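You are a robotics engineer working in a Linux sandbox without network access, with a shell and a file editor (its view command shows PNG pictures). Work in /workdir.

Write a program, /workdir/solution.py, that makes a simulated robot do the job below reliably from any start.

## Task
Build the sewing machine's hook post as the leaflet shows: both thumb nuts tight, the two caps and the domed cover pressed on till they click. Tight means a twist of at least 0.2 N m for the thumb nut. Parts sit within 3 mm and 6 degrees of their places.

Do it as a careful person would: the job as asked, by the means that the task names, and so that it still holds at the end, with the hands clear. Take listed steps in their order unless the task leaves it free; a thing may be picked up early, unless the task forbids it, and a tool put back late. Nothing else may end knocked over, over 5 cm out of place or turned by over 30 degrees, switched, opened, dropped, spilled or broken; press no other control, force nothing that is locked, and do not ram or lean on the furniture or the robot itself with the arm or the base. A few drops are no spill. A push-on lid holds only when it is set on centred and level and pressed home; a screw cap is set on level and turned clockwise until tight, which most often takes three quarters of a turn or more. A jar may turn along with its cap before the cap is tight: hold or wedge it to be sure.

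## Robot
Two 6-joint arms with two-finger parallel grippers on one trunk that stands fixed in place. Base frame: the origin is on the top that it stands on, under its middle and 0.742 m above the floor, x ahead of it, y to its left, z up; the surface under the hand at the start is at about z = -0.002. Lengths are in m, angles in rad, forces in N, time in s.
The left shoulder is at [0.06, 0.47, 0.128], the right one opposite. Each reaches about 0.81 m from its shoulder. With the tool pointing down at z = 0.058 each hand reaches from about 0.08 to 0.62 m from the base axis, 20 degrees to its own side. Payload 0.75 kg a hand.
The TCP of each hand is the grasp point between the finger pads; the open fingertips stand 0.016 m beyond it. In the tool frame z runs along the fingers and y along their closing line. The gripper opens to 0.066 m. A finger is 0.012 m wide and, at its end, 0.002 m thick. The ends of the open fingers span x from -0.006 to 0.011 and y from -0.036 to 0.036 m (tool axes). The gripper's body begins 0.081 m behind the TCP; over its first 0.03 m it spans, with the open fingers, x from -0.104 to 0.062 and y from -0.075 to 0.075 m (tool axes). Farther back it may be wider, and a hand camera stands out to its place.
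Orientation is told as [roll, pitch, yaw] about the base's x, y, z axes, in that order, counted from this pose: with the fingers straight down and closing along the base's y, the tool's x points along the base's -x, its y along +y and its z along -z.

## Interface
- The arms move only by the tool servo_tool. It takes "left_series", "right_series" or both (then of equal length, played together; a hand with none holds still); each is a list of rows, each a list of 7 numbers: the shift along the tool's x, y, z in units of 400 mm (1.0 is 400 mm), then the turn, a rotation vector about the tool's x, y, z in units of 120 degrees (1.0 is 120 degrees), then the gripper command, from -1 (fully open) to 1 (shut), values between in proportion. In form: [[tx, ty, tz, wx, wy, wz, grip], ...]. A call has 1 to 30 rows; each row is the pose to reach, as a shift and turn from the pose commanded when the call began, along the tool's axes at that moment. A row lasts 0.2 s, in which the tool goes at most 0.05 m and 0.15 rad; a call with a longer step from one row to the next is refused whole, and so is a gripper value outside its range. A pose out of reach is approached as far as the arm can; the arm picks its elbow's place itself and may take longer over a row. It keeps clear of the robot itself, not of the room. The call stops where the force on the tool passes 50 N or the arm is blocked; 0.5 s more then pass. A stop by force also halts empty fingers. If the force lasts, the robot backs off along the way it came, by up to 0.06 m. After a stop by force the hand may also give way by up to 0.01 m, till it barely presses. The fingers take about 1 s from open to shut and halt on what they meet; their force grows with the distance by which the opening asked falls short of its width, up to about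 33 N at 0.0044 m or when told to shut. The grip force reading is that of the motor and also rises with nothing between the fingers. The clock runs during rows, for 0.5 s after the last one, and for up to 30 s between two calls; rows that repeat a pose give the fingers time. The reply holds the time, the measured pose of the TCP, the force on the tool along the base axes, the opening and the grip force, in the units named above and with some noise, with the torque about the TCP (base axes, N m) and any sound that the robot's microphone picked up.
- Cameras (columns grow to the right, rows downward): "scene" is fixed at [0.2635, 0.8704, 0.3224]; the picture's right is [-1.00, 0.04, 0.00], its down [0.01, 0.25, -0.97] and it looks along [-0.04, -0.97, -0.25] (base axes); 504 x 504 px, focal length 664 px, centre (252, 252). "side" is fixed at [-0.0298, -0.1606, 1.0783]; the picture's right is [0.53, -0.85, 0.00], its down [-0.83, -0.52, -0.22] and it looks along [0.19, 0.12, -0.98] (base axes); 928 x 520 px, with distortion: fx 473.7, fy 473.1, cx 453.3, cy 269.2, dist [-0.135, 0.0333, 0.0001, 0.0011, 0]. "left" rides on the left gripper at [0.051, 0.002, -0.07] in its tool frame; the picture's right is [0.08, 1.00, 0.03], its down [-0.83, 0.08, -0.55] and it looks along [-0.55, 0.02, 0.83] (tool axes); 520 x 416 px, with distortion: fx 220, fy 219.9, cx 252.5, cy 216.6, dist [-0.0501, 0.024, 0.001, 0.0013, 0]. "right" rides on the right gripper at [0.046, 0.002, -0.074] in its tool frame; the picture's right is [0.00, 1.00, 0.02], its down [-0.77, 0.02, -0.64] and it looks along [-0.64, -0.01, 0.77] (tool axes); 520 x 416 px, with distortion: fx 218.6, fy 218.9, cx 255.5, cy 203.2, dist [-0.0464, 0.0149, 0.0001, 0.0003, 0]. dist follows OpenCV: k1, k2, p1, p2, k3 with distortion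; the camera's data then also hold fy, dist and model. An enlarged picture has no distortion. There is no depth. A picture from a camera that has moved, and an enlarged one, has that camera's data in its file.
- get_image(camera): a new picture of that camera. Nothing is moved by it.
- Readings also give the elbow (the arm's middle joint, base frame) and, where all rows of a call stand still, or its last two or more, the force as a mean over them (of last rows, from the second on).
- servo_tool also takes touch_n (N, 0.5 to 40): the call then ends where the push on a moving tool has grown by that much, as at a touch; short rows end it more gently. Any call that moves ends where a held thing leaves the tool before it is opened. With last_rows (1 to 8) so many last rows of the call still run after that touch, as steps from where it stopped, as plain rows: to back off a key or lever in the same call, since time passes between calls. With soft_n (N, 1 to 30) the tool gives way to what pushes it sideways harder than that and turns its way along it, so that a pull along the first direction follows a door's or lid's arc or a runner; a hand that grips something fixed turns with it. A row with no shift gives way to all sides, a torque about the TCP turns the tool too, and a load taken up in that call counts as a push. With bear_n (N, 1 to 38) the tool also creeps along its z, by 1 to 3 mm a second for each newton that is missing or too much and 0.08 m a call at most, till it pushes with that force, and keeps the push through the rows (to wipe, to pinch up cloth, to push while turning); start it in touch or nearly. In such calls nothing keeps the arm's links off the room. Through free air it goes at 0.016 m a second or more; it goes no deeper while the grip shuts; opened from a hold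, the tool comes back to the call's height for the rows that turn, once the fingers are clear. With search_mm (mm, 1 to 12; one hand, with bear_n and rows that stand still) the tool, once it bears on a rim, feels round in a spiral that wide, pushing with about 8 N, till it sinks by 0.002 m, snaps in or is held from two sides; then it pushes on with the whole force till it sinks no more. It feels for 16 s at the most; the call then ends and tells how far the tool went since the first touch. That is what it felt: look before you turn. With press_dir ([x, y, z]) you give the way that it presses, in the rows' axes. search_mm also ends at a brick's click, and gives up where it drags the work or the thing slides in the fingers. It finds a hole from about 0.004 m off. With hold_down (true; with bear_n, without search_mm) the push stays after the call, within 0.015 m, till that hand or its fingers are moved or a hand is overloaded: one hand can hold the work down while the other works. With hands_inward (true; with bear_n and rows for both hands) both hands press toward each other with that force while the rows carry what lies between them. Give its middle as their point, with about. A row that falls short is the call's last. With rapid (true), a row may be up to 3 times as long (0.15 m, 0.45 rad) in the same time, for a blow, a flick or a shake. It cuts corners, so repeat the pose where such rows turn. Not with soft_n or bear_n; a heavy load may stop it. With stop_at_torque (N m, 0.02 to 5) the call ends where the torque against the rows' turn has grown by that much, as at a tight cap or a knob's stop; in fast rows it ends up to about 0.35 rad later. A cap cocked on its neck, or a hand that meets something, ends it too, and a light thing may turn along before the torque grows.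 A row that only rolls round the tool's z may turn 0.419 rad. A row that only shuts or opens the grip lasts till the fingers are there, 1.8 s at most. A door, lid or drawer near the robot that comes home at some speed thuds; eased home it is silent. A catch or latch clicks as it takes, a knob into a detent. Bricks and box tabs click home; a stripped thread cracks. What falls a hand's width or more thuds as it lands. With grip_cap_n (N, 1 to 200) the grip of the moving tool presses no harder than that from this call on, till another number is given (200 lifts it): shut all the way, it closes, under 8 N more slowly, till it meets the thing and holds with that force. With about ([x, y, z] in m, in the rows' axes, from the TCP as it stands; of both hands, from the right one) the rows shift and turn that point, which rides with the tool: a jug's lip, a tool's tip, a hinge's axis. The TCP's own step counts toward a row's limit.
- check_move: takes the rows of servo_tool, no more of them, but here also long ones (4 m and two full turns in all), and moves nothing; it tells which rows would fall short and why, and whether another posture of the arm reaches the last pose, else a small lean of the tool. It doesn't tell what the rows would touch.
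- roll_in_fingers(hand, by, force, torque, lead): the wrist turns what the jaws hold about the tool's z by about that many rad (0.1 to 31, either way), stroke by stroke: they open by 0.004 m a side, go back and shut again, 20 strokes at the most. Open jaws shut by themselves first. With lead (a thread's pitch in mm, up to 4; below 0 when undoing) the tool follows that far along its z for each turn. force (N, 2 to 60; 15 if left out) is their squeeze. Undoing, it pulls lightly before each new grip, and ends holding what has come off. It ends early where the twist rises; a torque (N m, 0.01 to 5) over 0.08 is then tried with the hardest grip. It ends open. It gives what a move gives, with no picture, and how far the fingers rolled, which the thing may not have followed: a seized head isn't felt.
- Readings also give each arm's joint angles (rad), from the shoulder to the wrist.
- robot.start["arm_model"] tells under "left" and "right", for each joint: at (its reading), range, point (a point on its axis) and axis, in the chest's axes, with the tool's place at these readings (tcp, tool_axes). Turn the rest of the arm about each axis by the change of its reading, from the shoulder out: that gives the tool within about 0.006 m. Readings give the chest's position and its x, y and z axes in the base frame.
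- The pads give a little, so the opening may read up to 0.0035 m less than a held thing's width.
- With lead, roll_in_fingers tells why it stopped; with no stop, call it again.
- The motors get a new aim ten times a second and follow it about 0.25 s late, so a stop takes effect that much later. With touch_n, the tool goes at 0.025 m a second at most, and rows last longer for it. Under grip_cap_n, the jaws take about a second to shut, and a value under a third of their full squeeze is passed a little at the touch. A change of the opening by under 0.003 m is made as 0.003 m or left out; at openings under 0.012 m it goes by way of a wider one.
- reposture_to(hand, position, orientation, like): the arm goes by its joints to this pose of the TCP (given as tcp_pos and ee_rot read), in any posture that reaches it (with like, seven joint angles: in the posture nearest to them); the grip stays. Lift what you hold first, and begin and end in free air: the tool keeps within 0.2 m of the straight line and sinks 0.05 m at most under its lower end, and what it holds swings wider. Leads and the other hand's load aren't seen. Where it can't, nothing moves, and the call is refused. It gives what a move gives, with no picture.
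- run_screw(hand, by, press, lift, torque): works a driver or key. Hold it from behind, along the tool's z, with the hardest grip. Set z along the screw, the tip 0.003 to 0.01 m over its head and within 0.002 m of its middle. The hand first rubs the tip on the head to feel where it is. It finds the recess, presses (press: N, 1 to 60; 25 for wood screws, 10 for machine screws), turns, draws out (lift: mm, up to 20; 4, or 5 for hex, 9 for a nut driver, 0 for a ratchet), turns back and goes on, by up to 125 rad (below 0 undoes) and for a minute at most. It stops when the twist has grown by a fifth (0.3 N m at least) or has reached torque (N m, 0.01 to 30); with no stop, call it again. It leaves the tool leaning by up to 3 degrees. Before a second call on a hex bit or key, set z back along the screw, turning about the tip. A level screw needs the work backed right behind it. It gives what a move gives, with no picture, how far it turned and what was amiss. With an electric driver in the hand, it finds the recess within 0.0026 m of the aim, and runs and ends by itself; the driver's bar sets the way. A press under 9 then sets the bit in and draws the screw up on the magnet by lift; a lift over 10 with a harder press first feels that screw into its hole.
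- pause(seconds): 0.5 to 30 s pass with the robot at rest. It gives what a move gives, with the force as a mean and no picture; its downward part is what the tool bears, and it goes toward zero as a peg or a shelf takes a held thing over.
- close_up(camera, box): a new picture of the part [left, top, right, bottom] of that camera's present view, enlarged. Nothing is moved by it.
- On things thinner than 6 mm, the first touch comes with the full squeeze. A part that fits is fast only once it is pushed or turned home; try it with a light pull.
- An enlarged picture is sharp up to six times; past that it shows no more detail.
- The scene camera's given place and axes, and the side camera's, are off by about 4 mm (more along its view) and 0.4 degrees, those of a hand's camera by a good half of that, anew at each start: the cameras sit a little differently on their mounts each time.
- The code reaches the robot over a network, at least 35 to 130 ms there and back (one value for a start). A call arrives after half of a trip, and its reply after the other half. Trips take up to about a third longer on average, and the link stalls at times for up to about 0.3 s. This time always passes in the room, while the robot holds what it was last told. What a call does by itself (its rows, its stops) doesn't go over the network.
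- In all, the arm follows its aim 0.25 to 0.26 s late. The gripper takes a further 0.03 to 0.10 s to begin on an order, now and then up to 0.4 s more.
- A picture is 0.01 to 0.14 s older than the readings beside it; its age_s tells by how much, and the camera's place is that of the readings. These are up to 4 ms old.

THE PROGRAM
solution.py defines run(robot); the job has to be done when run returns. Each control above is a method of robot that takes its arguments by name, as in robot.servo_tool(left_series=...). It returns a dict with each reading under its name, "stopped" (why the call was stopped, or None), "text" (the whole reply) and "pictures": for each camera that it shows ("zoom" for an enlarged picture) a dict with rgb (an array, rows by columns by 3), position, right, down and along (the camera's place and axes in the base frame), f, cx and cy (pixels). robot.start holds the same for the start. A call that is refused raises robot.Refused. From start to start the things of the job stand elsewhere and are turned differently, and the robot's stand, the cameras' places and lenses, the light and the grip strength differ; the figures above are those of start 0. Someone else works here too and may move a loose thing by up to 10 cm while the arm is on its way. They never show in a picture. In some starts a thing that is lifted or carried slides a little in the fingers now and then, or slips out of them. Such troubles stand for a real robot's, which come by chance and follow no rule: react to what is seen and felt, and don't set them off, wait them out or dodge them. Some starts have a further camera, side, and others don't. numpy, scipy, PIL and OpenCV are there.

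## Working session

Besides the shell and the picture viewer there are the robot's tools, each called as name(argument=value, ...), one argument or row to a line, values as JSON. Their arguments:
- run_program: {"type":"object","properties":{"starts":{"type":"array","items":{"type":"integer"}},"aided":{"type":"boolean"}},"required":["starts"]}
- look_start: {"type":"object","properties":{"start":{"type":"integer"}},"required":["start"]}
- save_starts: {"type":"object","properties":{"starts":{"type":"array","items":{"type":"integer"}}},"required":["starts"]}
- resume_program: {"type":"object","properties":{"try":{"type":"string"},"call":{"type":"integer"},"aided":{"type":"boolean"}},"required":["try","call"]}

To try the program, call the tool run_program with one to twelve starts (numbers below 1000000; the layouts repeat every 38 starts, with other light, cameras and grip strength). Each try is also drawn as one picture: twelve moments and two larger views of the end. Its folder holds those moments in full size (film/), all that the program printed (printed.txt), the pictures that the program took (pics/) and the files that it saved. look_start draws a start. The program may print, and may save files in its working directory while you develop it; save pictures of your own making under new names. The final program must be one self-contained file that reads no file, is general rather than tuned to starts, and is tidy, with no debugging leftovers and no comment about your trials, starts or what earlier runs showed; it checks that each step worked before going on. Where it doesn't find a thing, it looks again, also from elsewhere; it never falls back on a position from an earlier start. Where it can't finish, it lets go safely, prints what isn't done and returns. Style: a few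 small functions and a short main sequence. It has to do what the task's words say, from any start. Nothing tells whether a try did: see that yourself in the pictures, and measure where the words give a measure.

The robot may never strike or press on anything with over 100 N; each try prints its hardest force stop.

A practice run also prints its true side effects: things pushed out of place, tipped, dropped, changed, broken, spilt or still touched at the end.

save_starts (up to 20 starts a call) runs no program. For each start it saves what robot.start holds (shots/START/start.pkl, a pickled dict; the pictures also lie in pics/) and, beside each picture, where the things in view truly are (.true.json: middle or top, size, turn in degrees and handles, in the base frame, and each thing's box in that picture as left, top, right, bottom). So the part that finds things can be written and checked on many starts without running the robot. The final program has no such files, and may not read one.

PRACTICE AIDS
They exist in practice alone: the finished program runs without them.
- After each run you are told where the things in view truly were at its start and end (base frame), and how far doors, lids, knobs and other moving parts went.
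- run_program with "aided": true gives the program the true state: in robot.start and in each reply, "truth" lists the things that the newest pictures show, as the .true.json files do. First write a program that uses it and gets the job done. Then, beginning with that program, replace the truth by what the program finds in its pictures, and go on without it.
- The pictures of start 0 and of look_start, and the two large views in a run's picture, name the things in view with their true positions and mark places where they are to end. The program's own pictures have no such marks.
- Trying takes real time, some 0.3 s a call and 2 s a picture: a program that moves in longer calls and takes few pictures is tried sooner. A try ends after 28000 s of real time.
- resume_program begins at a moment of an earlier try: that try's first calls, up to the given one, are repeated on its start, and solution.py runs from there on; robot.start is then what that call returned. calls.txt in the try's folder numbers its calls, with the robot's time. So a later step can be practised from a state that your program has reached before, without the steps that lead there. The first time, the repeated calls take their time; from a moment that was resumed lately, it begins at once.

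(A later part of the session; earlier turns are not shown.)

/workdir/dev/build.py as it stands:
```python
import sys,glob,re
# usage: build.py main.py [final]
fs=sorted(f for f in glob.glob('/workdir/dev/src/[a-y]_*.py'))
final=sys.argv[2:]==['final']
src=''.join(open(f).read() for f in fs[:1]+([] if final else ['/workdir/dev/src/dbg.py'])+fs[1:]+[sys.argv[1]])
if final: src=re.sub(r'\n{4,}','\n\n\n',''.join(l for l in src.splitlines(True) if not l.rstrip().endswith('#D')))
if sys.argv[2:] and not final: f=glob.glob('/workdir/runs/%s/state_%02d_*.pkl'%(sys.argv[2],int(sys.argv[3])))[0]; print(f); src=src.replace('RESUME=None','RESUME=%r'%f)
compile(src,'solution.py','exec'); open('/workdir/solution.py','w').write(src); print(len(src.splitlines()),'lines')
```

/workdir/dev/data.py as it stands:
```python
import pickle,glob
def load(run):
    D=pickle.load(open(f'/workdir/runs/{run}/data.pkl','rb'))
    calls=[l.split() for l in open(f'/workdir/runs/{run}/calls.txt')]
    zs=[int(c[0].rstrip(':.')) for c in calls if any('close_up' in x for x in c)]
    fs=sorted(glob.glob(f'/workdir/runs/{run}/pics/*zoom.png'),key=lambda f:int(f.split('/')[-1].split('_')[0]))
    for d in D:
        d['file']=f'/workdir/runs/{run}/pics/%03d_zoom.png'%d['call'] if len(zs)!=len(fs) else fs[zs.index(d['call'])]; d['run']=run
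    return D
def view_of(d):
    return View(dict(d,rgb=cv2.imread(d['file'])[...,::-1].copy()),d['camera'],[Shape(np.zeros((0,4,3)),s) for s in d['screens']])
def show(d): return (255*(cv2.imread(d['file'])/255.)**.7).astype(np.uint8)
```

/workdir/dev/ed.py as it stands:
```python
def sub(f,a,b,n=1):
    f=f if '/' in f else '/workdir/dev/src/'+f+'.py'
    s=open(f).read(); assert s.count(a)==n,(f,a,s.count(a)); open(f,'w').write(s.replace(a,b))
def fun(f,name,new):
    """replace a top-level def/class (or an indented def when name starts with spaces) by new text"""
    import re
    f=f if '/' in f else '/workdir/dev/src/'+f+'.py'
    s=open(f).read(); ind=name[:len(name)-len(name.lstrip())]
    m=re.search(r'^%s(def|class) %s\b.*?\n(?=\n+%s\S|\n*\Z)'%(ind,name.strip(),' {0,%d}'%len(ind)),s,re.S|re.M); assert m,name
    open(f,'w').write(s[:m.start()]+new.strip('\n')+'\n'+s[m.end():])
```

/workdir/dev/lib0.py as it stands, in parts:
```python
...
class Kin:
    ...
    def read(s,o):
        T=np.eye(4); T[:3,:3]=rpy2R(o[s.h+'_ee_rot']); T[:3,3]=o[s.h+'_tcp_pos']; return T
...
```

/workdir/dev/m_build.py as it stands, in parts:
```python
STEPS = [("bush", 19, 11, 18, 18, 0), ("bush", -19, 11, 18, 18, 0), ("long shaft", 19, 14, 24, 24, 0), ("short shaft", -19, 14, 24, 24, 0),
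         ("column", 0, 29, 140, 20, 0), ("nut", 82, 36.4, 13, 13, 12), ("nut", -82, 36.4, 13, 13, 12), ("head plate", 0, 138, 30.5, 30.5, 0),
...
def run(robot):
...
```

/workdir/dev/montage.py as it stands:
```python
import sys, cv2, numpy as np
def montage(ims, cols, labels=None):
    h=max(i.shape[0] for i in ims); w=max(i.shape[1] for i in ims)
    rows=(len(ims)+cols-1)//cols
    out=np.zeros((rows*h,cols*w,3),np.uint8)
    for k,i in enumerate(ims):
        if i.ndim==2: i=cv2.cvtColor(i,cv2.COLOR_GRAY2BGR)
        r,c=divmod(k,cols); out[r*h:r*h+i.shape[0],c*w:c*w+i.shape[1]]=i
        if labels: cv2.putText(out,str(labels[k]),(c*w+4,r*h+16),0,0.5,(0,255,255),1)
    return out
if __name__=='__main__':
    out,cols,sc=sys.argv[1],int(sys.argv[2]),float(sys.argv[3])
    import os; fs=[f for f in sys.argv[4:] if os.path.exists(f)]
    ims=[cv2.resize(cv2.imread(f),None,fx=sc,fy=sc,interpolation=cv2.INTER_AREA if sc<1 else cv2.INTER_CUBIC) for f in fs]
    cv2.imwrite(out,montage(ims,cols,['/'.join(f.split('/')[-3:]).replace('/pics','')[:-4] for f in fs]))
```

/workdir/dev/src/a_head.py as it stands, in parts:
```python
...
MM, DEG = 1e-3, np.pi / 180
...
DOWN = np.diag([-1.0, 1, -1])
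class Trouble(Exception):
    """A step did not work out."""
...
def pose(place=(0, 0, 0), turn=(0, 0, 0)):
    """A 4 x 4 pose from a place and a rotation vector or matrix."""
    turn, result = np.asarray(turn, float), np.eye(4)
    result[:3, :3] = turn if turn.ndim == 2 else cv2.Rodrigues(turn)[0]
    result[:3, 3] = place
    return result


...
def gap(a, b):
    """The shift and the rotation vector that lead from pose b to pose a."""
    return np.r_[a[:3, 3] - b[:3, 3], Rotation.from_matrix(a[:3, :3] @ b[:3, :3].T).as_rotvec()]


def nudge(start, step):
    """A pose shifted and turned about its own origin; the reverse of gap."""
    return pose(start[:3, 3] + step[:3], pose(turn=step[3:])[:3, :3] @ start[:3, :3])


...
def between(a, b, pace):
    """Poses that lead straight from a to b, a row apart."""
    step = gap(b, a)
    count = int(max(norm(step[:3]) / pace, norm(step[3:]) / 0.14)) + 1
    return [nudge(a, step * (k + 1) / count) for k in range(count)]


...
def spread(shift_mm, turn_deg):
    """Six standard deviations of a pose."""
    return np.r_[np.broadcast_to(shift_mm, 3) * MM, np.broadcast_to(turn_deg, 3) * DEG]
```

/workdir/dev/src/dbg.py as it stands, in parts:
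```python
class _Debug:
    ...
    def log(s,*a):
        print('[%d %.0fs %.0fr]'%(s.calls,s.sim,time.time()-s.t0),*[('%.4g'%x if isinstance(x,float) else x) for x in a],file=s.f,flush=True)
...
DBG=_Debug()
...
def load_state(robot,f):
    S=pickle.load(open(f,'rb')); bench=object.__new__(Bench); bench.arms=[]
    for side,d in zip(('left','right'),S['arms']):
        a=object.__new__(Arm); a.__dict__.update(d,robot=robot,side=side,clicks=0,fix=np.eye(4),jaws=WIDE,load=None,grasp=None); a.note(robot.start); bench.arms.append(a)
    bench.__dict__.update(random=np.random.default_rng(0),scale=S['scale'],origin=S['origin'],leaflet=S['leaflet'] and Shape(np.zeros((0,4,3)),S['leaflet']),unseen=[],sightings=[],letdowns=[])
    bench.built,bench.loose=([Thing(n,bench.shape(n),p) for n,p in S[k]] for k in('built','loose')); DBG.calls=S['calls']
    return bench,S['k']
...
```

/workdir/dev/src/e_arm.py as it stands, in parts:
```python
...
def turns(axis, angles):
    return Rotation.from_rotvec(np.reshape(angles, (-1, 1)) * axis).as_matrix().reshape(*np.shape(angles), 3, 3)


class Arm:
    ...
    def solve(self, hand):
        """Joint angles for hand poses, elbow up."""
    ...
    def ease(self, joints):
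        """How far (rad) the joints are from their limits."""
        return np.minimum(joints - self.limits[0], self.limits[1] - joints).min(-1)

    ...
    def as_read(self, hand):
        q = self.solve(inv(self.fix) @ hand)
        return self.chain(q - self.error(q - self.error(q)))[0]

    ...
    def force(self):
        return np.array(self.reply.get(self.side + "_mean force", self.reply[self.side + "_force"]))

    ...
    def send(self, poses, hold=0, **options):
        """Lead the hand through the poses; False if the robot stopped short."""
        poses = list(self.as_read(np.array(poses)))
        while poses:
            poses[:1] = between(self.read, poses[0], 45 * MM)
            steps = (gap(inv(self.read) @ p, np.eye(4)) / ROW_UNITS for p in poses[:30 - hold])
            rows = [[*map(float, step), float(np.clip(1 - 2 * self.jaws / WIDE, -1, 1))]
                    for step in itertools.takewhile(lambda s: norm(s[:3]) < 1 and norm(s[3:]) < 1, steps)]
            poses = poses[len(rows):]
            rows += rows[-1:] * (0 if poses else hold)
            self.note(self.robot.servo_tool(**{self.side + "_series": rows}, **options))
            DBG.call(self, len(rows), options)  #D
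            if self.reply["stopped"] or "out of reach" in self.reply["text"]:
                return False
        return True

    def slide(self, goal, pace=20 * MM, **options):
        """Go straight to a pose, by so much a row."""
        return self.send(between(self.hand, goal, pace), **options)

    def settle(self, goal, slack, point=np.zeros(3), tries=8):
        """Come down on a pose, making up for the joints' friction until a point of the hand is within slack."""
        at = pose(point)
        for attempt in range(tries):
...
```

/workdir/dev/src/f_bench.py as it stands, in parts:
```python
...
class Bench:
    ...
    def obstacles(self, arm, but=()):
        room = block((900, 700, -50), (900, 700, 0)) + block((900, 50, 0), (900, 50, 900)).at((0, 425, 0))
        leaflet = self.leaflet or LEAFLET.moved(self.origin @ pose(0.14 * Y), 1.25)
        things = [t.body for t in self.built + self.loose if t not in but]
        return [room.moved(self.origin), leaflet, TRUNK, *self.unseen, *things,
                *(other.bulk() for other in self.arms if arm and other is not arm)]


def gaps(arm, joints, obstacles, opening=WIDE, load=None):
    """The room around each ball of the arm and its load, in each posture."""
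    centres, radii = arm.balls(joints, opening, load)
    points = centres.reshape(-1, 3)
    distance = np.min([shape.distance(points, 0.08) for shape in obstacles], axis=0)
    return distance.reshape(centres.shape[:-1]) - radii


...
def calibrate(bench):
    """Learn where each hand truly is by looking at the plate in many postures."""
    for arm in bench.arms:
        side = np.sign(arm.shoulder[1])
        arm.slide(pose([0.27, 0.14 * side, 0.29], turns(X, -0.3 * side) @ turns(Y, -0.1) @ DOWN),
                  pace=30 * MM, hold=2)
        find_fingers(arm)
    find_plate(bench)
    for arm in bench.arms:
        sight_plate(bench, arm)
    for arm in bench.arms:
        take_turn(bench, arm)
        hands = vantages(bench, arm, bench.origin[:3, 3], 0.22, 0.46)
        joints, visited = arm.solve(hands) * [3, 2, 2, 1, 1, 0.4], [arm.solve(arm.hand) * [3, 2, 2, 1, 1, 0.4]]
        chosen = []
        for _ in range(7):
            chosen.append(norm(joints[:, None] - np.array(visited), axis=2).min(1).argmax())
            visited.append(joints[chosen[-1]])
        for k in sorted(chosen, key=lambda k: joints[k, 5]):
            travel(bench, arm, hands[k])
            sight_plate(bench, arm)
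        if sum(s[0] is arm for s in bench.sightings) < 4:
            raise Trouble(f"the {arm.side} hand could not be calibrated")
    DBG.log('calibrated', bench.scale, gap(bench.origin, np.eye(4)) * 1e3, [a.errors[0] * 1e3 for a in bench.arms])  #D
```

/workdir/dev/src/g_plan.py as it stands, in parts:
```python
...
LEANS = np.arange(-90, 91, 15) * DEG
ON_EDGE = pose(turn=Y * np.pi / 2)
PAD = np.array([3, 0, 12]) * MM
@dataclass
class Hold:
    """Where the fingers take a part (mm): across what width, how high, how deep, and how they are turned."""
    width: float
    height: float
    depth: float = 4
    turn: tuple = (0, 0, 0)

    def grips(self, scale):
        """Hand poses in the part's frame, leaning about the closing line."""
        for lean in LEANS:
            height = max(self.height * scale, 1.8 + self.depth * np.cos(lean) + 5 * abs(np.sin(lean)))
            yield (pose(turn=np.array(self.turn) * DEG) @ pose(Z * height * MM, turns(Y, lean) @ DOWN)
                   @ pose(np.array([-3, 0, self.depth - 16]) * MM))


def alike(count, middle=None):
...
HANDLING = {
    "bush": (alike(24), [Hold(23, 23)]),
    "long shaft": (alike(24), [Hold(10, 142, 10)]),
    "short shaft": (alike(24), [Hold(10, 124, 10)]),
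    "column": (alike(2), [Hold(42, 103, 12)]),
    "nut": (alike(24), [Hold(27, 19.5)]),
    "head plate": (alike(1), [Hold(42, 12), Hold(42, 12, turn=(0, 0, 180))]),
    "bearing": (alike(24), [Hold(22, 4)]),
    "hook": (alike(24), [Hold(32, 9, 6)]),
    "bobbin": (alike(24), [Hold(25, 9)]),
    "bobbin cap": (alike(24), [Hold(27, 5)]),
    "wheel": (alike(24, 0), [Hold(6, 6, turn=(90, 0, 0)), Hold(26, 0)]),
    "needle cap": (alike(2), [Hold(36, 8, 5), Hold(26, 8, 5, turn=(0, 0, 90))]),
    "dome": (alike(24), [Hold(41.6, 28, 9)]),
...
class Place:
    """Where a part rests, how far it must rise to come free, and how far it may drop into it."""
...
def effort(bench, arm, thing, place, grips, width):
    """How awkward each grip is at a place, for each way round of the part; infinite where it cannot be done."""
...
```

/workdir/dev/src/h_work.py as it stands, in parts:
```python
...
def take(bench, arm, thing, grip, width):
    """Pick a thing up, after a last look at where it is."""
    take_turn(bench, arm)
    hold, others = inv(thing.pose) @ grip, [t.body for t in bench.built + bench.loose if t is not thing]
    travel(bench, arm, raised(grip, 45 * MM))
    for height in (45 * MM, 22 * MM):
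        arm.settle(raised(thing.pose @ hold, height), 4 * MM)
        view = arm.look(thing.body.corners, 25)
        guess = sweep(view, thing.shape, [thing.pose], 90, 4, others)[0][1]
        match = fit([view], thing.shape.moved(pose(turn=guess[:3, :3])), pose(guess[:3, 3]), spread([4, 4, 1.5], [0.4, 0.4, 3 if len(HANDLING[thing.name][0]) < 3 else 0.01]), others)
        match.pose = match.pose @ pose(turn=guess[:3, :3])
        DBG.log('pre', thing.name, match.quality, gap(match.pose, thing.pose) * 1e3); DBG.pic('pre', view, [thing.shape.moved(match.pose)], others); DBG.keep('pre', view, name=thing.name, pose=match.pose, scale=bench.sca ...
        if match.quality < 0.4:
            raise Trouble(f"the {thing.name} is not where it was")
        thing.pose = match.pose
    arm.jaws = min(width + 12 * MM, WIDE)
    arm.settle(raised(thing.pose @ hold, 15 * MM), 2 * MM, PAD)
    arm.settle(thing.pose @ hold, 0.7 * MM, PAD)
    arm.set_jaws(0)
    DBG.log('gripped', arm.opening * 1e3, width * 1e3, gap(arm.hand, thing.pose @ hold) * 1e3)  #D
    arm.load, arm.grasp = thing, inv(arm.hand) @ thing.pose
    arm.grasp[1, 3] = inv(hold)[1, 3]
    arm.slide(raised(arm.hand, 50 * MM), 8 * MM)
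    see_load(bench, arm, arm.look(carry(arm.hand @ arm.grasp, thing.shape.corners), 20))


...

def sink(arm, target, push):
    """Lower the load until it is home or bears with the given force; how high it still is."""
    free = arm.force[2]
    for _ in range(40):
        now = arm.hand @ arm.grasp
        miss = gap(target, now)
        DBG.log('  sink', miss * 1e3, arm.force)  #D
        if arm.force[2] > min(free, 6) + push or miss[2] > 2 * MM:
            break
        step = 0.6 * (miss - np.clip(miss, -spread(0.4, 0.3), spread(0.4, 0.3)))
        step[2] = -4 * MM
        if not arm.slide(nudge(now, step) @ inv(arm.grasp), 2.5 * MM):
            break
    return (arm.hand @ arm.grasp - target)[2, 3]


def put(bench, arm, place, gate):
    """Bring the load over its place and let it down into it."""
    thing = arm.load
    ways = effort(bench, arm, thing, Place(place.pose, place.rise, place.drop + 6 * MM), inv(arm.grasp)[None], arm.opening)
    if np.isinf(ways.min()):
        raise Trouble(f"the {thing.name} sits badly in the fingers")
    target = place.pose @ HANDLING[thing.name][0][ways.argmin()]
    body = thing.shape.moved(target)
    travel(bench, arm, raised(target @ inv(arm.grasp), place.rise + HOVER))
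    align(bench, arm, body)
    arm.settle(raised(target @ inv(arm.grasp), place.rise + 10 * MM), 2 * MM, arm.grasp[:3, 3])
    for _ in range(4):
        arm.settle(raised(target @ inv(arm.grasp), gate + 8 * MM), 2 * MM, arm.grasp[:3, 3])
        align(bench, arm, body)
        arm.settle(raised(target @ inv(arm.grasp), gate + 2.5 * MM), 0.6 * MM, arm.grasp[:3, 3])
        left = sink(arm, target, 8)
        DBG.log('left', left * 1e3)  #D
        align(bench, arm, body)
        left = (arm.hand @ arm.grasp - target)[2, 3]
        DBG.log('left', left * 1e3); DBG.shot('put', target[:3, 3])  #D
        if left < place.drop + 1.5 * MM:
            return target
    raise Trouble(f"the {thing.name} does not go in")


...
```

View /tmp/a.jpg

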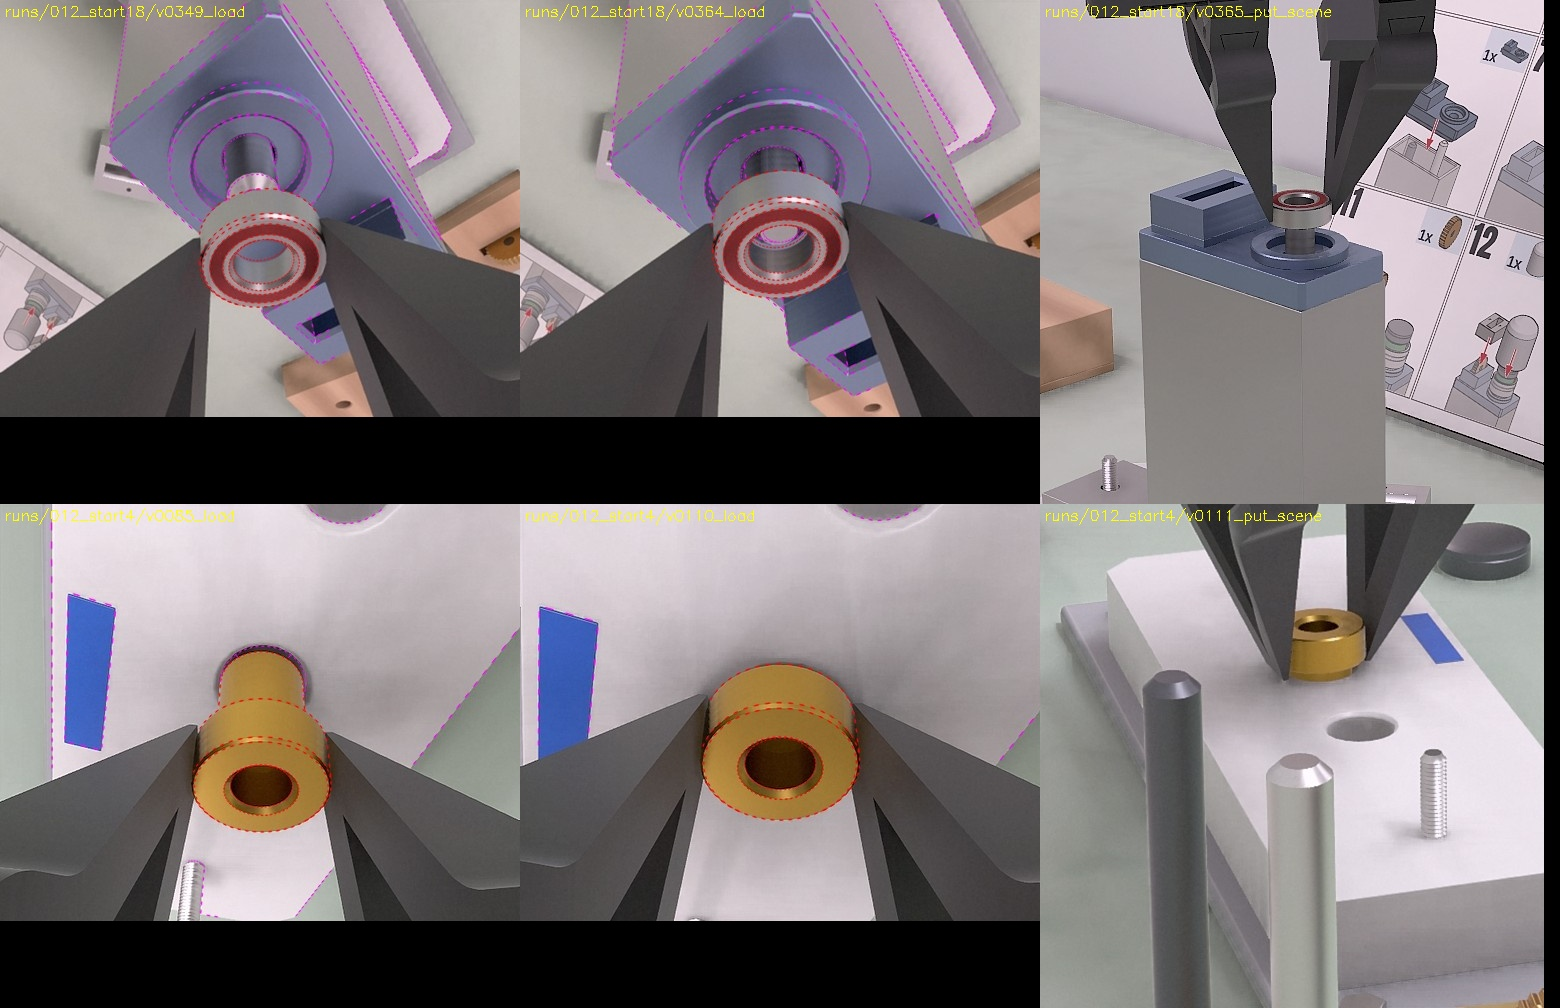

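```bash
cd /workdir; python3 - <<'E'
exec(open('/workdir/dev/ed.py').read())
fun('e_arm','    slide','''
    def slide(self, goal, pace=20 * MM, **options):
        """Go straight to a pose, by about so much a row, starting and ending softly."""
        start = self.hand
        shares = np.sin(np.linspace(0, np.pi / 2, len(between(start, goal, pace)) * 3 // 2 + 4)[1:]) ** 2
        return self.send([nudge(start, gap(goal, start) * share) for share in shares], **options)
''')
fun('e_arm','    settle','''
    def settle(self, goal, slack, point=np.zeros(3), below=2.5 * MM):
        """Come down on a pose, making up for the joints' friction until a point of the hand is within slack."""
        at = pose(point)
        for attempt in range(12):
            miss = gap(goal @ at, self.hand @ at)
            DBG.log('  settle', miss * 1e3, self.force) if slack < MM else 0  #D
            if norm(miss[:2]) < slack * (1 + attempt / 10) and -slack < miss[2] < below and norm(miss[3:]) < 20 * slack:
                return
            miss[:2] *= 0.8 if attempt else 1
            miss[2] = miss[2] * (miss[2] > below) if miss[2] > 0 else min(0.8 * miss[2], miss[2] + 2 * MM)
            if not self.slide(nudge(self.hand @ at, miss) @ inv(at), 6 * MM):
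                raise Trouble("the hand was stopped short")
''')
fun('g_plan','Hold','''
class Hold:
    """Where the fingers take a part (mm): across what width, how far down, how deep, and how they are turned."""
    width: float
    lowest: float
    depth: float = 4
    turn: tuple = (0, 0, 0)

    def grips(self, scale):
        """Hand poses in the part's frame, leaning about the closing line."""
        for lean in LEANS:
            height = self.lowest * scale + self.depth * np.cos(lean) + 5 * abs(np.sin(lean))
            yield (pose(turn=np.array(self.turn) * DEG) @ pose(Z * height * MM, turns(Y, lean) @ DOWN)
                   @ pose(np.array([-3, 0, self.depth - 16]) * MM))
''')
for a,b in [('Hold(23, 23)','Hold(23, 20)'),('142, 10','132, 10'),('124, 10','114, 10'),('103, 12','92, 12'),('27, 19.5','27, 16'),('(42, 12), Hold(42, 12,','(42, 8), Hold(42, 8,'),('22, 4)','22, 2)'),('32, 9, 6','32, 4, 6'),('25, 9)','25, 5)'),('27, 5)','27, 2)'),('Hold(6, 6,','Hold(6, 1,'),('26, 0)','26, -1.5)'),('36, 8, 5','36, 3, 5'),('26, 8, 5','26, 3, 5'),('28, 9','21, 9')]: sub('g_plan',a,b)
fun('h_work','sink','''
def sink(arm, target, push):
    """Lower the load, circling a little, until it is home or bears with the given force."""
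    phases = np.arange(1, 9) / 8
    for _ in range(30):
        now = arm.hand @ arm.grasp
        miss = gap(target, now)
        DBG.log('  sink', miss * 1e3, arm.force)  #D
        if arm.force[2] > push or miss[2] > 2.5 * MM:
            break
        step = 0.6 * (miss - np.clip(miss, -spread(0.4, 0.3), spread(0.4, 0.3)))
        step[2] = -3 * MM
        circle = np.c_[np.cos(8 * phases), np.sin(8 * phases), 0 * phases] * np.sin(np.pi * phases)[:, None]
        wrist = pose(-arm.links[2] * Z)
        size = 0.008 if arm.force[2] > 4.5 else 0
        if not arm.send([nudge(now, step * share) @ inv(arm.grasp) @ wrist @ pose(turn=size * turn) @ inv(wrist)
                         for share, turn in zip(phases, circle)]):
            break
    return (arm.hand @ arm.grasp - target)[2, 3]
''')
sub('h_work','sink(arm, target, 8)','sink(arm, target, 11 + 7 * _)')
sub('h_work','gate + 2.5 * MM','gate + 3 * MM')
sub('h_work','0.7 * MM, PAD)','0.8 * MM, PAD, 1.2 * MM)')
sub('f_bench','pace=30 * MM, hold=2','pace=25 * MM')
sub('e_arm','''        poses = list(self.as_read(np.array(poses)))
''','''        poses = list(self.as_read(np.array(poses)))
        poses[1:] = [p for a, b in zip(poses, poses[1:]) for p in between(a, b, 45 * MM)]
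''')
sub('dev/m_build.py','18, 18, 0)','18, 18, 2)',2)
E
python3 dev/build.py dev/m_build.py 012_start18 8
```

```text
/workdir/runs/012_start18/state_08_322.pkl
1128 lines
```

resume_program(
  try="012_start18",
  call=322,
  aided=true,
)

```text
start 18: the program ran to its end; ended at 741 s after 234 calls; force stops 0; side effects: none; picture: runs/013_start18/film.png
truly, at the start (base frame, m): flanged bush middle [0.273, 0.22, 0.007], turned 75.0 degrees; short feed shaft middle [0.358, 0.393, 0.067], turned -51.0 degrees; flanged bush middle [0.117, 0.285, 0.007], turned 34.0 degrees; long hook shaft middle [0.356, 0.313, 0.077], turned -101.0 degrees; post column middle [0.294, -0.285, 0.051], turned -64.0 degrees; head plate middle [0.134, -0.019, 0.008], turned -158.0 degrees; ball bearing middle [0.126, -0.115, -0.003], turned -93.0 degrees; rotary hook middle [0.127, 0.089, 0.007], turned 168.0 degrees; green bobbin middle [0.359, 0.16, -0.001], turned -38.0 degrees; feed wheel middle [0.206, 0.235, 0.012], turned 99.0 degrees; thumb nut middle [0.054, 0.178, 0.006], turned 31.0 degrees; thumb nut middle [0.024, 0.338, 0.006], turned 64.0 degrees; bobbin cap middle [0.161, -0.292, -0.002], turned -14.0 degrees; needle plate cap middle [0.35, 0.076, 0.0], turned -143.0 degrees; domed cover middle [0.166, -0.175, 0.014], turned -36.0 degrees; shaft block middle [0.357, 0.353, 0.008], turned -91.0 degrees
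truly, at the end (base frame, m): flanged bush middle [0.258, 0.018, 0.017], turned -69.0 degrees; short feed shaft middle [0.255, 0.056, 0.074], turned -178.0 degrees; flanged bush middle [0.255, 0.055, 0.017], turned 5.0 degrees; long hook shaft middle [0.258, 0.018, 0.084], turned -100.0 degrees; post column middle [0.256, 0.037, 0.079], turned -86.0 degrees; head plate middle [0.256, 0.037, 0.145], turned -86.0 degrees; ball bearing middle [0.258, 0.018, 0.15], turned -10.0 degrees; rotary hook middle [0.258, 0.018, 0.167], turned -101.0 degrees; green bobbin middle [0.258, 0.018, 0.17], turned -135.0 degrees; feed wheel middle [0.206, 0.235, 0.012], turned 99.0 degrees; thumb nut middle [0.054, 0.178, 0.006], turned 31.0 degrees; thumb nut middle [0.024, 0.338, 0.006], turned 64.0 degrees; bobbin cap middle [0.258, 0.018, 0.182], turned -40.0 degrees; needle plate cap middle [0.35, 0.076, 0.0], turned -143.0 degrees; domed cover middle [0.166, -0.175, 0.014], turned -36.0 degrees; leaflet middle [0.528, 0.038, 0.118], turned -86.0 degrees
```

```bash
cd /workdir; ls runs | tail -2; dev/lg $(ls runs | tail -1) 322 410
```

```text
012_start4
013_start18
322 plan bearing 0.6378 via 0 right 1 lean -15
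327 pre bearing 0.767 [-1.4 2.4 2.5 -2.9 -16.7 0. ]
329 pre bearing 0.7652 [-0.0 0.1 -0.0 -0.3 8.8 -0. ]
331 settle [1.3 -0.7 -15.3 -0.2 0.9 -4.4] [0.3 1. 2.4]
332 settle [1.6 1.3 -1.4 0.6 -1.8 -5.1] [-0.7 0.8 2.1]
333 settle [-0.3 2.1 0.4 -0.2 -1.5 5.7] [0.7 -3.8 1. ]
334 settle [-0.4 1.4 1.8 3.7 -1.6 4.8] [0. -5.6 0.1]
335 settle [-0.3 0.0 1.3 3.3 -2.4 -6.2] [-0.2 -5.1 1.1]
336 settle [-0.4 -0.3 0.9 0.0 -0.6 1.6] [1. -0.6 -1.4]
337 gripped 20.4 21.8 [0.6 0.4 -0.9 1.7 0.0 -3.1]
339 load 0.7157 [0.0 0.7 -0.0 -2.8 -3.0 1.3]
341 align 0.6394 [-1.5 1.8 -0.7 -9.1 -7.9 -4.9]
341 load 0.7828 [-0.2 0.0 0.5 0.7 -5.7 -0.1]
344 align 0.6825 [-0.2 -0.0 0.1 -0.8 -1.3 -1.4]
344 load 0.7745 [-0.0 -0.0 0.0 0.3 -4.1 -0.0]
344 settle [0.9 -0.6 -6.2 -3.3 0.6 -1.0] [1.3 2.1 2.7]
345 settle [0.5 -0.2 -3.0 1.3 -0.9 -0.6 ] [0.6 1.8 3.6]
346 settle [0.4 -0.5 -1.7 -0.4 -0.1 -0.4] [-0.4 0.6 3.1]
347 settle [0.8 0.2 1.3 3.5 -0.8 -0.1] [0.9 2.1 2.8]
348 settle [0.8 0.2 1.3 3.5 -0.8 -0.1] [-0.3 1. 2.8]
349 settle [0.1 -1.2 3.9 -2.4 0.6 -1.9] [1.1 4.4 2.8]
350 settle [-0.1 -0.8 3.9 -2.1 1.6 -3.6] [-1.6 -4.7 -2.6]
351 settle [0.0 1.3 0.2 7.7 -3.6 -1.6] [-2. -6.9 -2.6]
352 settle [-0.6 0.9 -1.5 4.1 -2.1 2.3] [-1.5 -4.6 -0.9]
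353 settle [-1.3 -0.5 0.5 -2.2 0.5 4.7] [2.6 6. 3. ]
354 settle [-1.4 -0.7 1.0 -1.7 2.5 -3.6] [2.3 7.1 3.9]
355 settle [-0.5 0.7 5.2 2.8 0.6 -3.5] [4.4 11. 4.3]
356 sink [0.3 1.5 -15.6 6.9 -3.4 4.5 ] [-1.8 -4.2 -5.1]
357 sink [0.3 1.3 -16.2 7.0 -5.5 3.9] [-0.8 -3.5 -3. ]
358 sink [-0.6 0.0 -16.6 -0.8 -1.1 4.4] [1.6 3. 1.9]
359 sink [-0.1 -1.0 -14.3 -4.4 0.3 4.8 ] [3.3 4.9 3.3]
360 sink [-0.1 -1.2 -12.0 -4.4 0.3 4.9] [4. 7. 6.1]
361 sink [-0.8 -1.6 -12.4 -18.2 6.2 8.5] [3.4 8.1 9.5]
362 sink [-0.3 -1.4 -12.3 -18.3 6.3 3.6] [0.2 0.8 7.3]
363 sink [-0.0 -0.7 -12.0 -16.0 11.5 5.1] [-1.2 -4.6 5.4]
364 sink [-0.1 -0.2 -11.9 -15.5 10.3 2.9] [-1.1 -1.9 5.4]
365 sink [-0.3 -0.2 -9.9 -10.8 6.2 4.2] [-2.2 -4.6 6.5]
366 sink [-0.3 -0.5 -9.6 -10. 7.9 4.7] [-0.6 0.6 11.6]
366 left 9.657
367 align 0.6545 [0.3 -0.2 0.2 -0.1 2.6 -1.9]
367 load 0.8212 [-0.0 0.0 -0.0 0.5 1.3 -0.1]
367 left 9.379
373 align 0.6489 [-0.0 0.6 -0.4 1.1 -2.4 7.3]
373 load 0.7863 [0.0 0. 0. -1.5 1.4 0.3]
373 settle [-0.1 0.4 -4.9 -1.8 -2.7 5.9 ] [4.9 11.6 0.2]
374 settle [0.0 0.5 -2.4 -3.2 -2.8 7.3] [3.2 11.3 -0.7]
375 settle [0.0 0.5 -2.4 -2.9 -1.8 0.6] [3.6 11.1 -0.2]
376 settle [-0.4 0.0 -1.7 -3.7 1.6 -0.5] [3. 9. 1.1]
377 settle [-0.3 0.0 -1.7 -3.3 2.5 -0.2] [-0.6 0. -4.2]
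378 settle [-0.3 0.0 -1.7 -3.3 2.5 -0.2] [1.4 3.4 -1.6]
379 settle [-0.1 0.6 -1.6 0.3 0.9 -0.4] [-1.1 -4.4 -4.6]
380 settle [-0.1 0.9 -2.2 0.3 0.9 -0.4] [-0.3 -2. -3. ]
381 settle [-0.1 0.9 -2.2 0.3 0.9 -0.4] [-2.3 -5.4 -2.8]
382 settle [-0.3 0.1 -2.1 -3.3 2.5 -0.3] [-1.8 -2.3 -0.5]
383 settle [-0.4 -0.4 -2.4 -6.0 3.6 1.7] [1.2 0.1 1.2]
384 settle [-0.5 -0.5 -1.1 -4.1 2.8 1.7] [-1.9 -6. -0.6]
385 sink [0.1 -0.1 -15.1 5.5 -2.3 1.2] [-2.2 -6.9 -3. ]
386 sink [0.1 -0.4 -12.3 7.3 -3.0 1.3] [0.8 2.9 1.2]
387 sink [0. -0.6 -9.9 5.5 -2.3 1.6 ] [3. 7.7 8. ]
388 sink [-1.2 -1.3 -9.8 -5.3 -1.8 -0.9] [0.6 0.5 6.2]
389 sink [-0.9 -1.3 -9.7 -13.2 2.5 -0.2] [0.6 -0.4 5.8]
390 sink [-0.7 -1.7 -9.7 -14.2 5.0 1.3 ] [1.6 3.9 9.5]
391 sink [-0.9 -1.7 -9.5 -16.3 8.0 -0.0] [1.3 4.7 12.4]
392 sink [-0.7 -1.0 -8.8 -17.4 10.6 0.6] [0.5 1. 12.2]
393 sink [-0.2 -0.0 -8.5 -11.7 6.1 -0.1] [1.3 3.3 13.4]
394 sink [-0.2 -0.3 -7.0 -14.5 7.2 1.1] [0. -4.2 12.6]
395 sink [-0.5 -0.2 -4.6 -6.5 8.0 1.9] [0.4 -0.4 13.5]
396 sink [-0.5 -0.5 -3.3 -11.7 6.0 3.2 ] [-1.9 -3.5 14.2]
397 sink [-0.5 -0.7 -2.2 -12.9 8.7 -1.1] [0.9 2.2 17.1]
398 sink [-0.5 -0.6 -2.1 -10.2 9.6 0.2] [0.4 1.4 19.3]
398 left 2.194
399 align 0.689 [0.3 0.3 0.2 -1.1 1.8 -3.6]
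399 load 0.7974 [0.1 -0.0 -0.3 4.2 0.7 -1.1]
399 left 2.133
403 align 0.6557 [-0.5 -0.4 0.0 1.9 -2.7 -2.8]
403 CHECK bearing 0.8124 [0.1 0.1 2.3 11.6 -13.3 0.1]
403 plan hook 0.5762 via 0 left 0 lean -15
409 pre hook 0.757 [-4.5 -4.2 1.4 -6.2 1.4 -0. ]
```

```bash
cd /workdir; dev/lg 013_start18 410 700 'plan|sink|left [-0-9]|CHECK|gripped| [lr] [0-9]'; tail -5 runs/013_start18/log.txt; grep -c settle runs/013_start18/log.txt
```

```text
416 gripped 30.8 31.7 [-0.7 1.6 -1.8 7.0 5.9 -3.5]
434 sink [-0.1 -0.7 -8.9 -3.9 0.0 3.3] [-3.9 7.5 -3.5]
435 sink [-0.5 0.2 -9.1 -0.9 1.3 4.8] [-0.2 -2.1 2.9]
436 sink [-1.0 1.1 -5.8 0.7 3.5 1.4] [1. -1. 2.6]
437 sink [-0.5 0.3 -1.7 -5.7 0.0 2.2 ] [1.1 -2. 2.7]
438 sink [-0.7 0.8 -1.7 -1.4 -1.4 1.4] [0.9 -2.6 10.5]
439 sink [-0.9 1.0 -1.6 7.5 1.5 0.0] [1.9 -4.2 12.2]
439 left 1.668
440 left 1.725
455 sink [0.1 -1.2 -7.9 -1.8 -3.5 0.7 ] [4.4 -9.6 0. ]
456 sink [-0.0 -0.1 -8.9 4.6 0.1 -0.5] [4.6 -9. 1.4]
457 sink [-0.7 0.8 -8.2 9.5 2.7 -1.6] [3.4 -7.5 2.3]
458 sink [-0.1 0.0 -5.2 7.0 2.3 2.9] [2.7 -5. 1. ]
459 sink [0.1 0.1 -2.3 7.2 2.4 4.4 ] [3.6 -7.5 1.8]
460 sink [-0.1 0.6 -2.4 10.2 4.6 5.5] [3. -6.9 5.2]
461 sink [-0.5 1.6 -2.1 15.8 7.3 2.4] [1.6 -3.6 4.6]
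462 sink [-0.5 1.7 -2.0 18.7 8.7 1.7] [2.4 -5.6 7.5]
463 sink [-0.4 0.9 -2.4 16.9 7.5 2.2] [0.9 0.1 6.1]
464 sink [-0.5 1.2 -2.3 16.7 8.4 1.9] [0.6 -1.3 10.2]
465 sink [-0.3 0.9 -2.3 18.7 8.7 1.7] [0.7 -0.9 10.4]
466 sink [-0.2 0.8 -1.5 15.0 6.3 2.6] [1.3 -3.6 15.5]
467 sink [-0.3 1.1 -0.9 12.8 8.0 4.0] [0.7 -2.2 15.8]
468 sink [-0.2 1.1 -0.8 12.7 9.9 5.4] [1.6 -3.1 17.4]
469 sink [-0.3 1.1 -0.7 14.7 9.2 3.5] [0.1 0.8 18.1]
469 left 0.789
470 left -0.3695
474 CHECK hook 0.7277 [-0.0 -0.4 -0.1 -14.3 -5.2 4.0]
474 plan bobbin 0.5799 via 0 left 0 lean -15
491 gripped 23.9 24.7 [-1.2 -1.3 0.5 -5.3 6.2 -4.4]
501 sink [0.1 0.2 -18.6 -0.1 -2.2 -0.8] [1.5 -3. 3.5]
502 sink [0. 0.4 -15.7 -2.0 2.3 -2.8] [1.2 -3. 2.8]
503 sink [0.1 0.8 -13.0 0.1 3.1 -1.5] [1.7 -3.6 4.2]
504 sink [0.4 -0.0 -8.3 -3.2 1.8 -0.2] [2.2 -3.9 3.4]
505 sink [0.2 -0.0 -4.5 -3.6 2.8 -3.3] [2. -4.7 2.4]
506 sink [0.1 0.5 -3.5 0.6 3.4 -3.5] [1.4 -1.9 2.7]
507 sink [0.3 0.3 0.2 -1.1 2.9 -4.1] [2.7 -4.3 3.2]
508 sink [0.2 0.7 1.0 5.1 6.4 -5.2] [2.2 -7. 9.7]
509 sink [-0.5 2.4 1.2 14.7 8.6 1.3] [0. -1.8 6.1]
510 sink [-0.0 1.0 0.9 16.7 9.4 1.0] [3.3 -7.6 11.7]
510 left -0.8958
511 left -0.8288
515 CHECK bobbin 0.6259 [0.2 0.0 0.3 -10.0 -0.1 0.3]
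515 plan bobbin cap 0.835 via 0 right 1 lean -15
527 gripped 25.6 26.7 [-0.2 0.6 -0.4 4.6 -0.4 -4.8]
541 sink [0.3 0.3 -7.4 -1.4 -3.1 -2.3] [2.7 7.3 1.2]
542 sink [0.3 0.0 -4.6 -3.3 -2.3 -2.0] [3.2 11.8 3. ]
543 sink [-0.1 -0.4 -2.2 -5.1 -1.6 -0.8] [4. 8.1 2.2]
544 sink [-0.3 -0.5 -1.2 -5.2 -1.6 -0.7] [3.2 10.3 3. ]
545 sink [-0.5 -1.1 -0.9 -9.8 0.3 -2.6 ] [3.3 7.4 3.9]
546 sink [-0.6 -1.2 -0.8 -17.2 3.5 -2.3 ] [3.3 11. 7.4]
547 sink [-0.7 -0.8 -0.8 -17.8 9.9 -4.5] [2.5 6.1 6.1]
548 sink [-0.8 -0.6 -0.8 -15.7 12.2 -4.8] [1.9 5. 8.4]
549 sink [-0.4 -0.2 -0.8 -14.7 9.6 -6.4] [-0.1 -1.5 7.3]
550 sink [-0.1 -0.0 -0.9 -13.7 9.2 -6.4] [0.2 1.1 8.9]
551 sink [0.0 0.0 -0.8 -16.3 8.3 -4.8] [0.1 0.7 12.6]
551 left 0.8701
552 left 0.4499
556 CHECK bobbin cap 0.7558 [-0.0 -0.0 1.5 -14.0 1.6 1.5]
556 plan wheel inf via 0 left 0 lean -90
                         ~~~~^^^^^^^^^^^^^^^^^^
  File "solution.py", line 976, in plan
    raise Trouble(f"no hand can take the {thing.name}")
<run_path>.Trouble: no hand can take the wheel

73
```

```bash
cd /workdir; cat > dev/off.py <<'E'
"""offline: exec this; bench=state(run,k)"""
import glob,sys
for f in ['a_head','dbg']+[p.split('/')[-1][:-3] for p in sorted(glob.glob('/workdir/dev/src/[b-y]_*.py'))]: exec(compile(open(f'/workdir/dev/src/{f}.py').read(),f,'exec'))
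exec(open('/workdir/dev/data.py').read()); sys.path.insert(0,'/workdir/dev')
from montage import montage
np.set_printoptions(precision=2,suppress=True,linewidth=200); DBG.f=sys.stdout; DBG.pic=lambda *a,**k:0
class Fake:
    def __init__(s,n): s.start=pickle.load(open(f'/workdir/shots/{n%38}/start.pkl','rb'))
def state(run,k): return load_state(Fake(int(run.split('start')[1])),glob.glob(f'/workdir/runs/{run}/state_{k:02d}_*.pkl')[0])[0]
E
python3 - <<'E'
exec(open('/workdir/dev/off.py').read())
b=state('013_start18',12); t=[t for t in b.loose if t.name=='wheel'][0]; k=MM*b.scale
goal=Place(b.origin@pose([-22*k,0,170*k])@ON_EDGE,11*k,k)
g=np.array(list(HANDLING['wheel'][1][0].grips(b.scale)))
for a in b.arms:
    for p in (Place(t.pose),goal): print(effort(b,a,t,p,g,.006).min(0))
print(t.pose,[ (u.name,u.pose[:3,3]) for u in b.loose])
E
```

```text
[0.49 0.27 0.26 0.25 0.25 0.25 0.25 0.25 0.25 0.25 0.26 0.27  inf]
[inf inf inf inf inf inf inf inf inf inf inf inf inf]
[inf inf inf inf inf inf inf inf inf inf inf inf inf]
[inf inf inf inf inf inf inf inf inf inf inf inf inf]
[[-0.   -0.99 -0.16  0.21]
 [ 0.   -0.16  0.99  0.23]
 [-1.    0.    0.    0.01]
 [ 0.    0.    0.    1.  ]] [('wheel', array([0.21, 0.23, 0.01])), ('nut', array([ 0.05,  0.18, -0.01])), ('nut', array([ 0.02,  0.34, -0.01])), ('needle cap', array([ 0.35,  0.08, -0.01])), ('dome', array([ 0.14, -0.16,  0.01])), ('shaft block', array([ 0.36,  0.35, -0.  ])), ('wheel block', array([ 0.21,  0.23, -0.  ]))]
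```

```bash
cd /workdir; python3 - <<'E'
exec(open('/workdir/dev/off.py').read())
b=state('013_start18',12); t=[t for t in b.loose if t.name=='wheel'][0]; k=MM*b.scale
goal=Place(b.origin@pose([-22*k,0,170*k])@ON_EDGE,11*k,k)
g=np.array(list(HANDLING['wheel'][1][0].grips(b.scale)))[6]
H=goal.pose@HANDLING['wheel'][0]@g; a=b.arms[0]
for h in H[np.argsort(H[:,2,2])[:2]]:
    print(inv(b.origin)@h*1e3); q=a.solve(h); print(q,a.ease(q))
    for u in b.built: print(u.name,gaps(a,q,[u.body],.016).min()*1e3,end=';')
    print([round(gaps(a,q,[o],.016).min()*1e3) for o in b.obstacles(None,[t])])
E
```

```text
[[    0.   -1000.       0.     -21.8 ]
 [-1000.       0.      -0.       3.  ]
 [    0.      -0.   -1000.     185.44]
 [    0.       0.       0.    1000.  ]]
[-1.13 -1.04  1.08 -0.    1.53 -1.21] 0.5475982331609088
plate 40.0;bush 40.0;bush 40.0;long shaft 17.006913334801613;short shaft 20.808485194394134;column 26.75376667850677;head plate 2.972640742056311;bearing 15.960895434911588;hook 5.946911831588027;bobbin 8.613996908098782;bobbin cap -0.68695492928197;[40, 40, 40, 40, 40, 40, 17, 21, 27, 3, 16, 6, 9, -1, 40, 40, 40, 40, 40, 40]
[[   -0.    1000.      -0.     -21.8 ]
 [ 1000.      -0.      -0.      -3.  ]
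 [   -0.       0.   -1000.     185.44]
 [    0.       0.       0.    1000.  ]]
[-1.14 -1.05  1.09  0.    1.53  1.92] 0.551524225650212
plate 40.0;bush 40.0;bush 40.0;long shaft 17.09010691723549;short shaft 20.808485194394052;column 26.753766678506686;head plate 2.9726407420562277;bearing 15.960895667386207;hook 5.946910781410263;bobbin 8.613996908098672;bobbin cap -0.6869549292818867;[40, 40, 40, 40, 40, 40, 17, 21, 27, 3, 16, 6, 9, -1, 40, 40, 40, 40, 40, 40]
```

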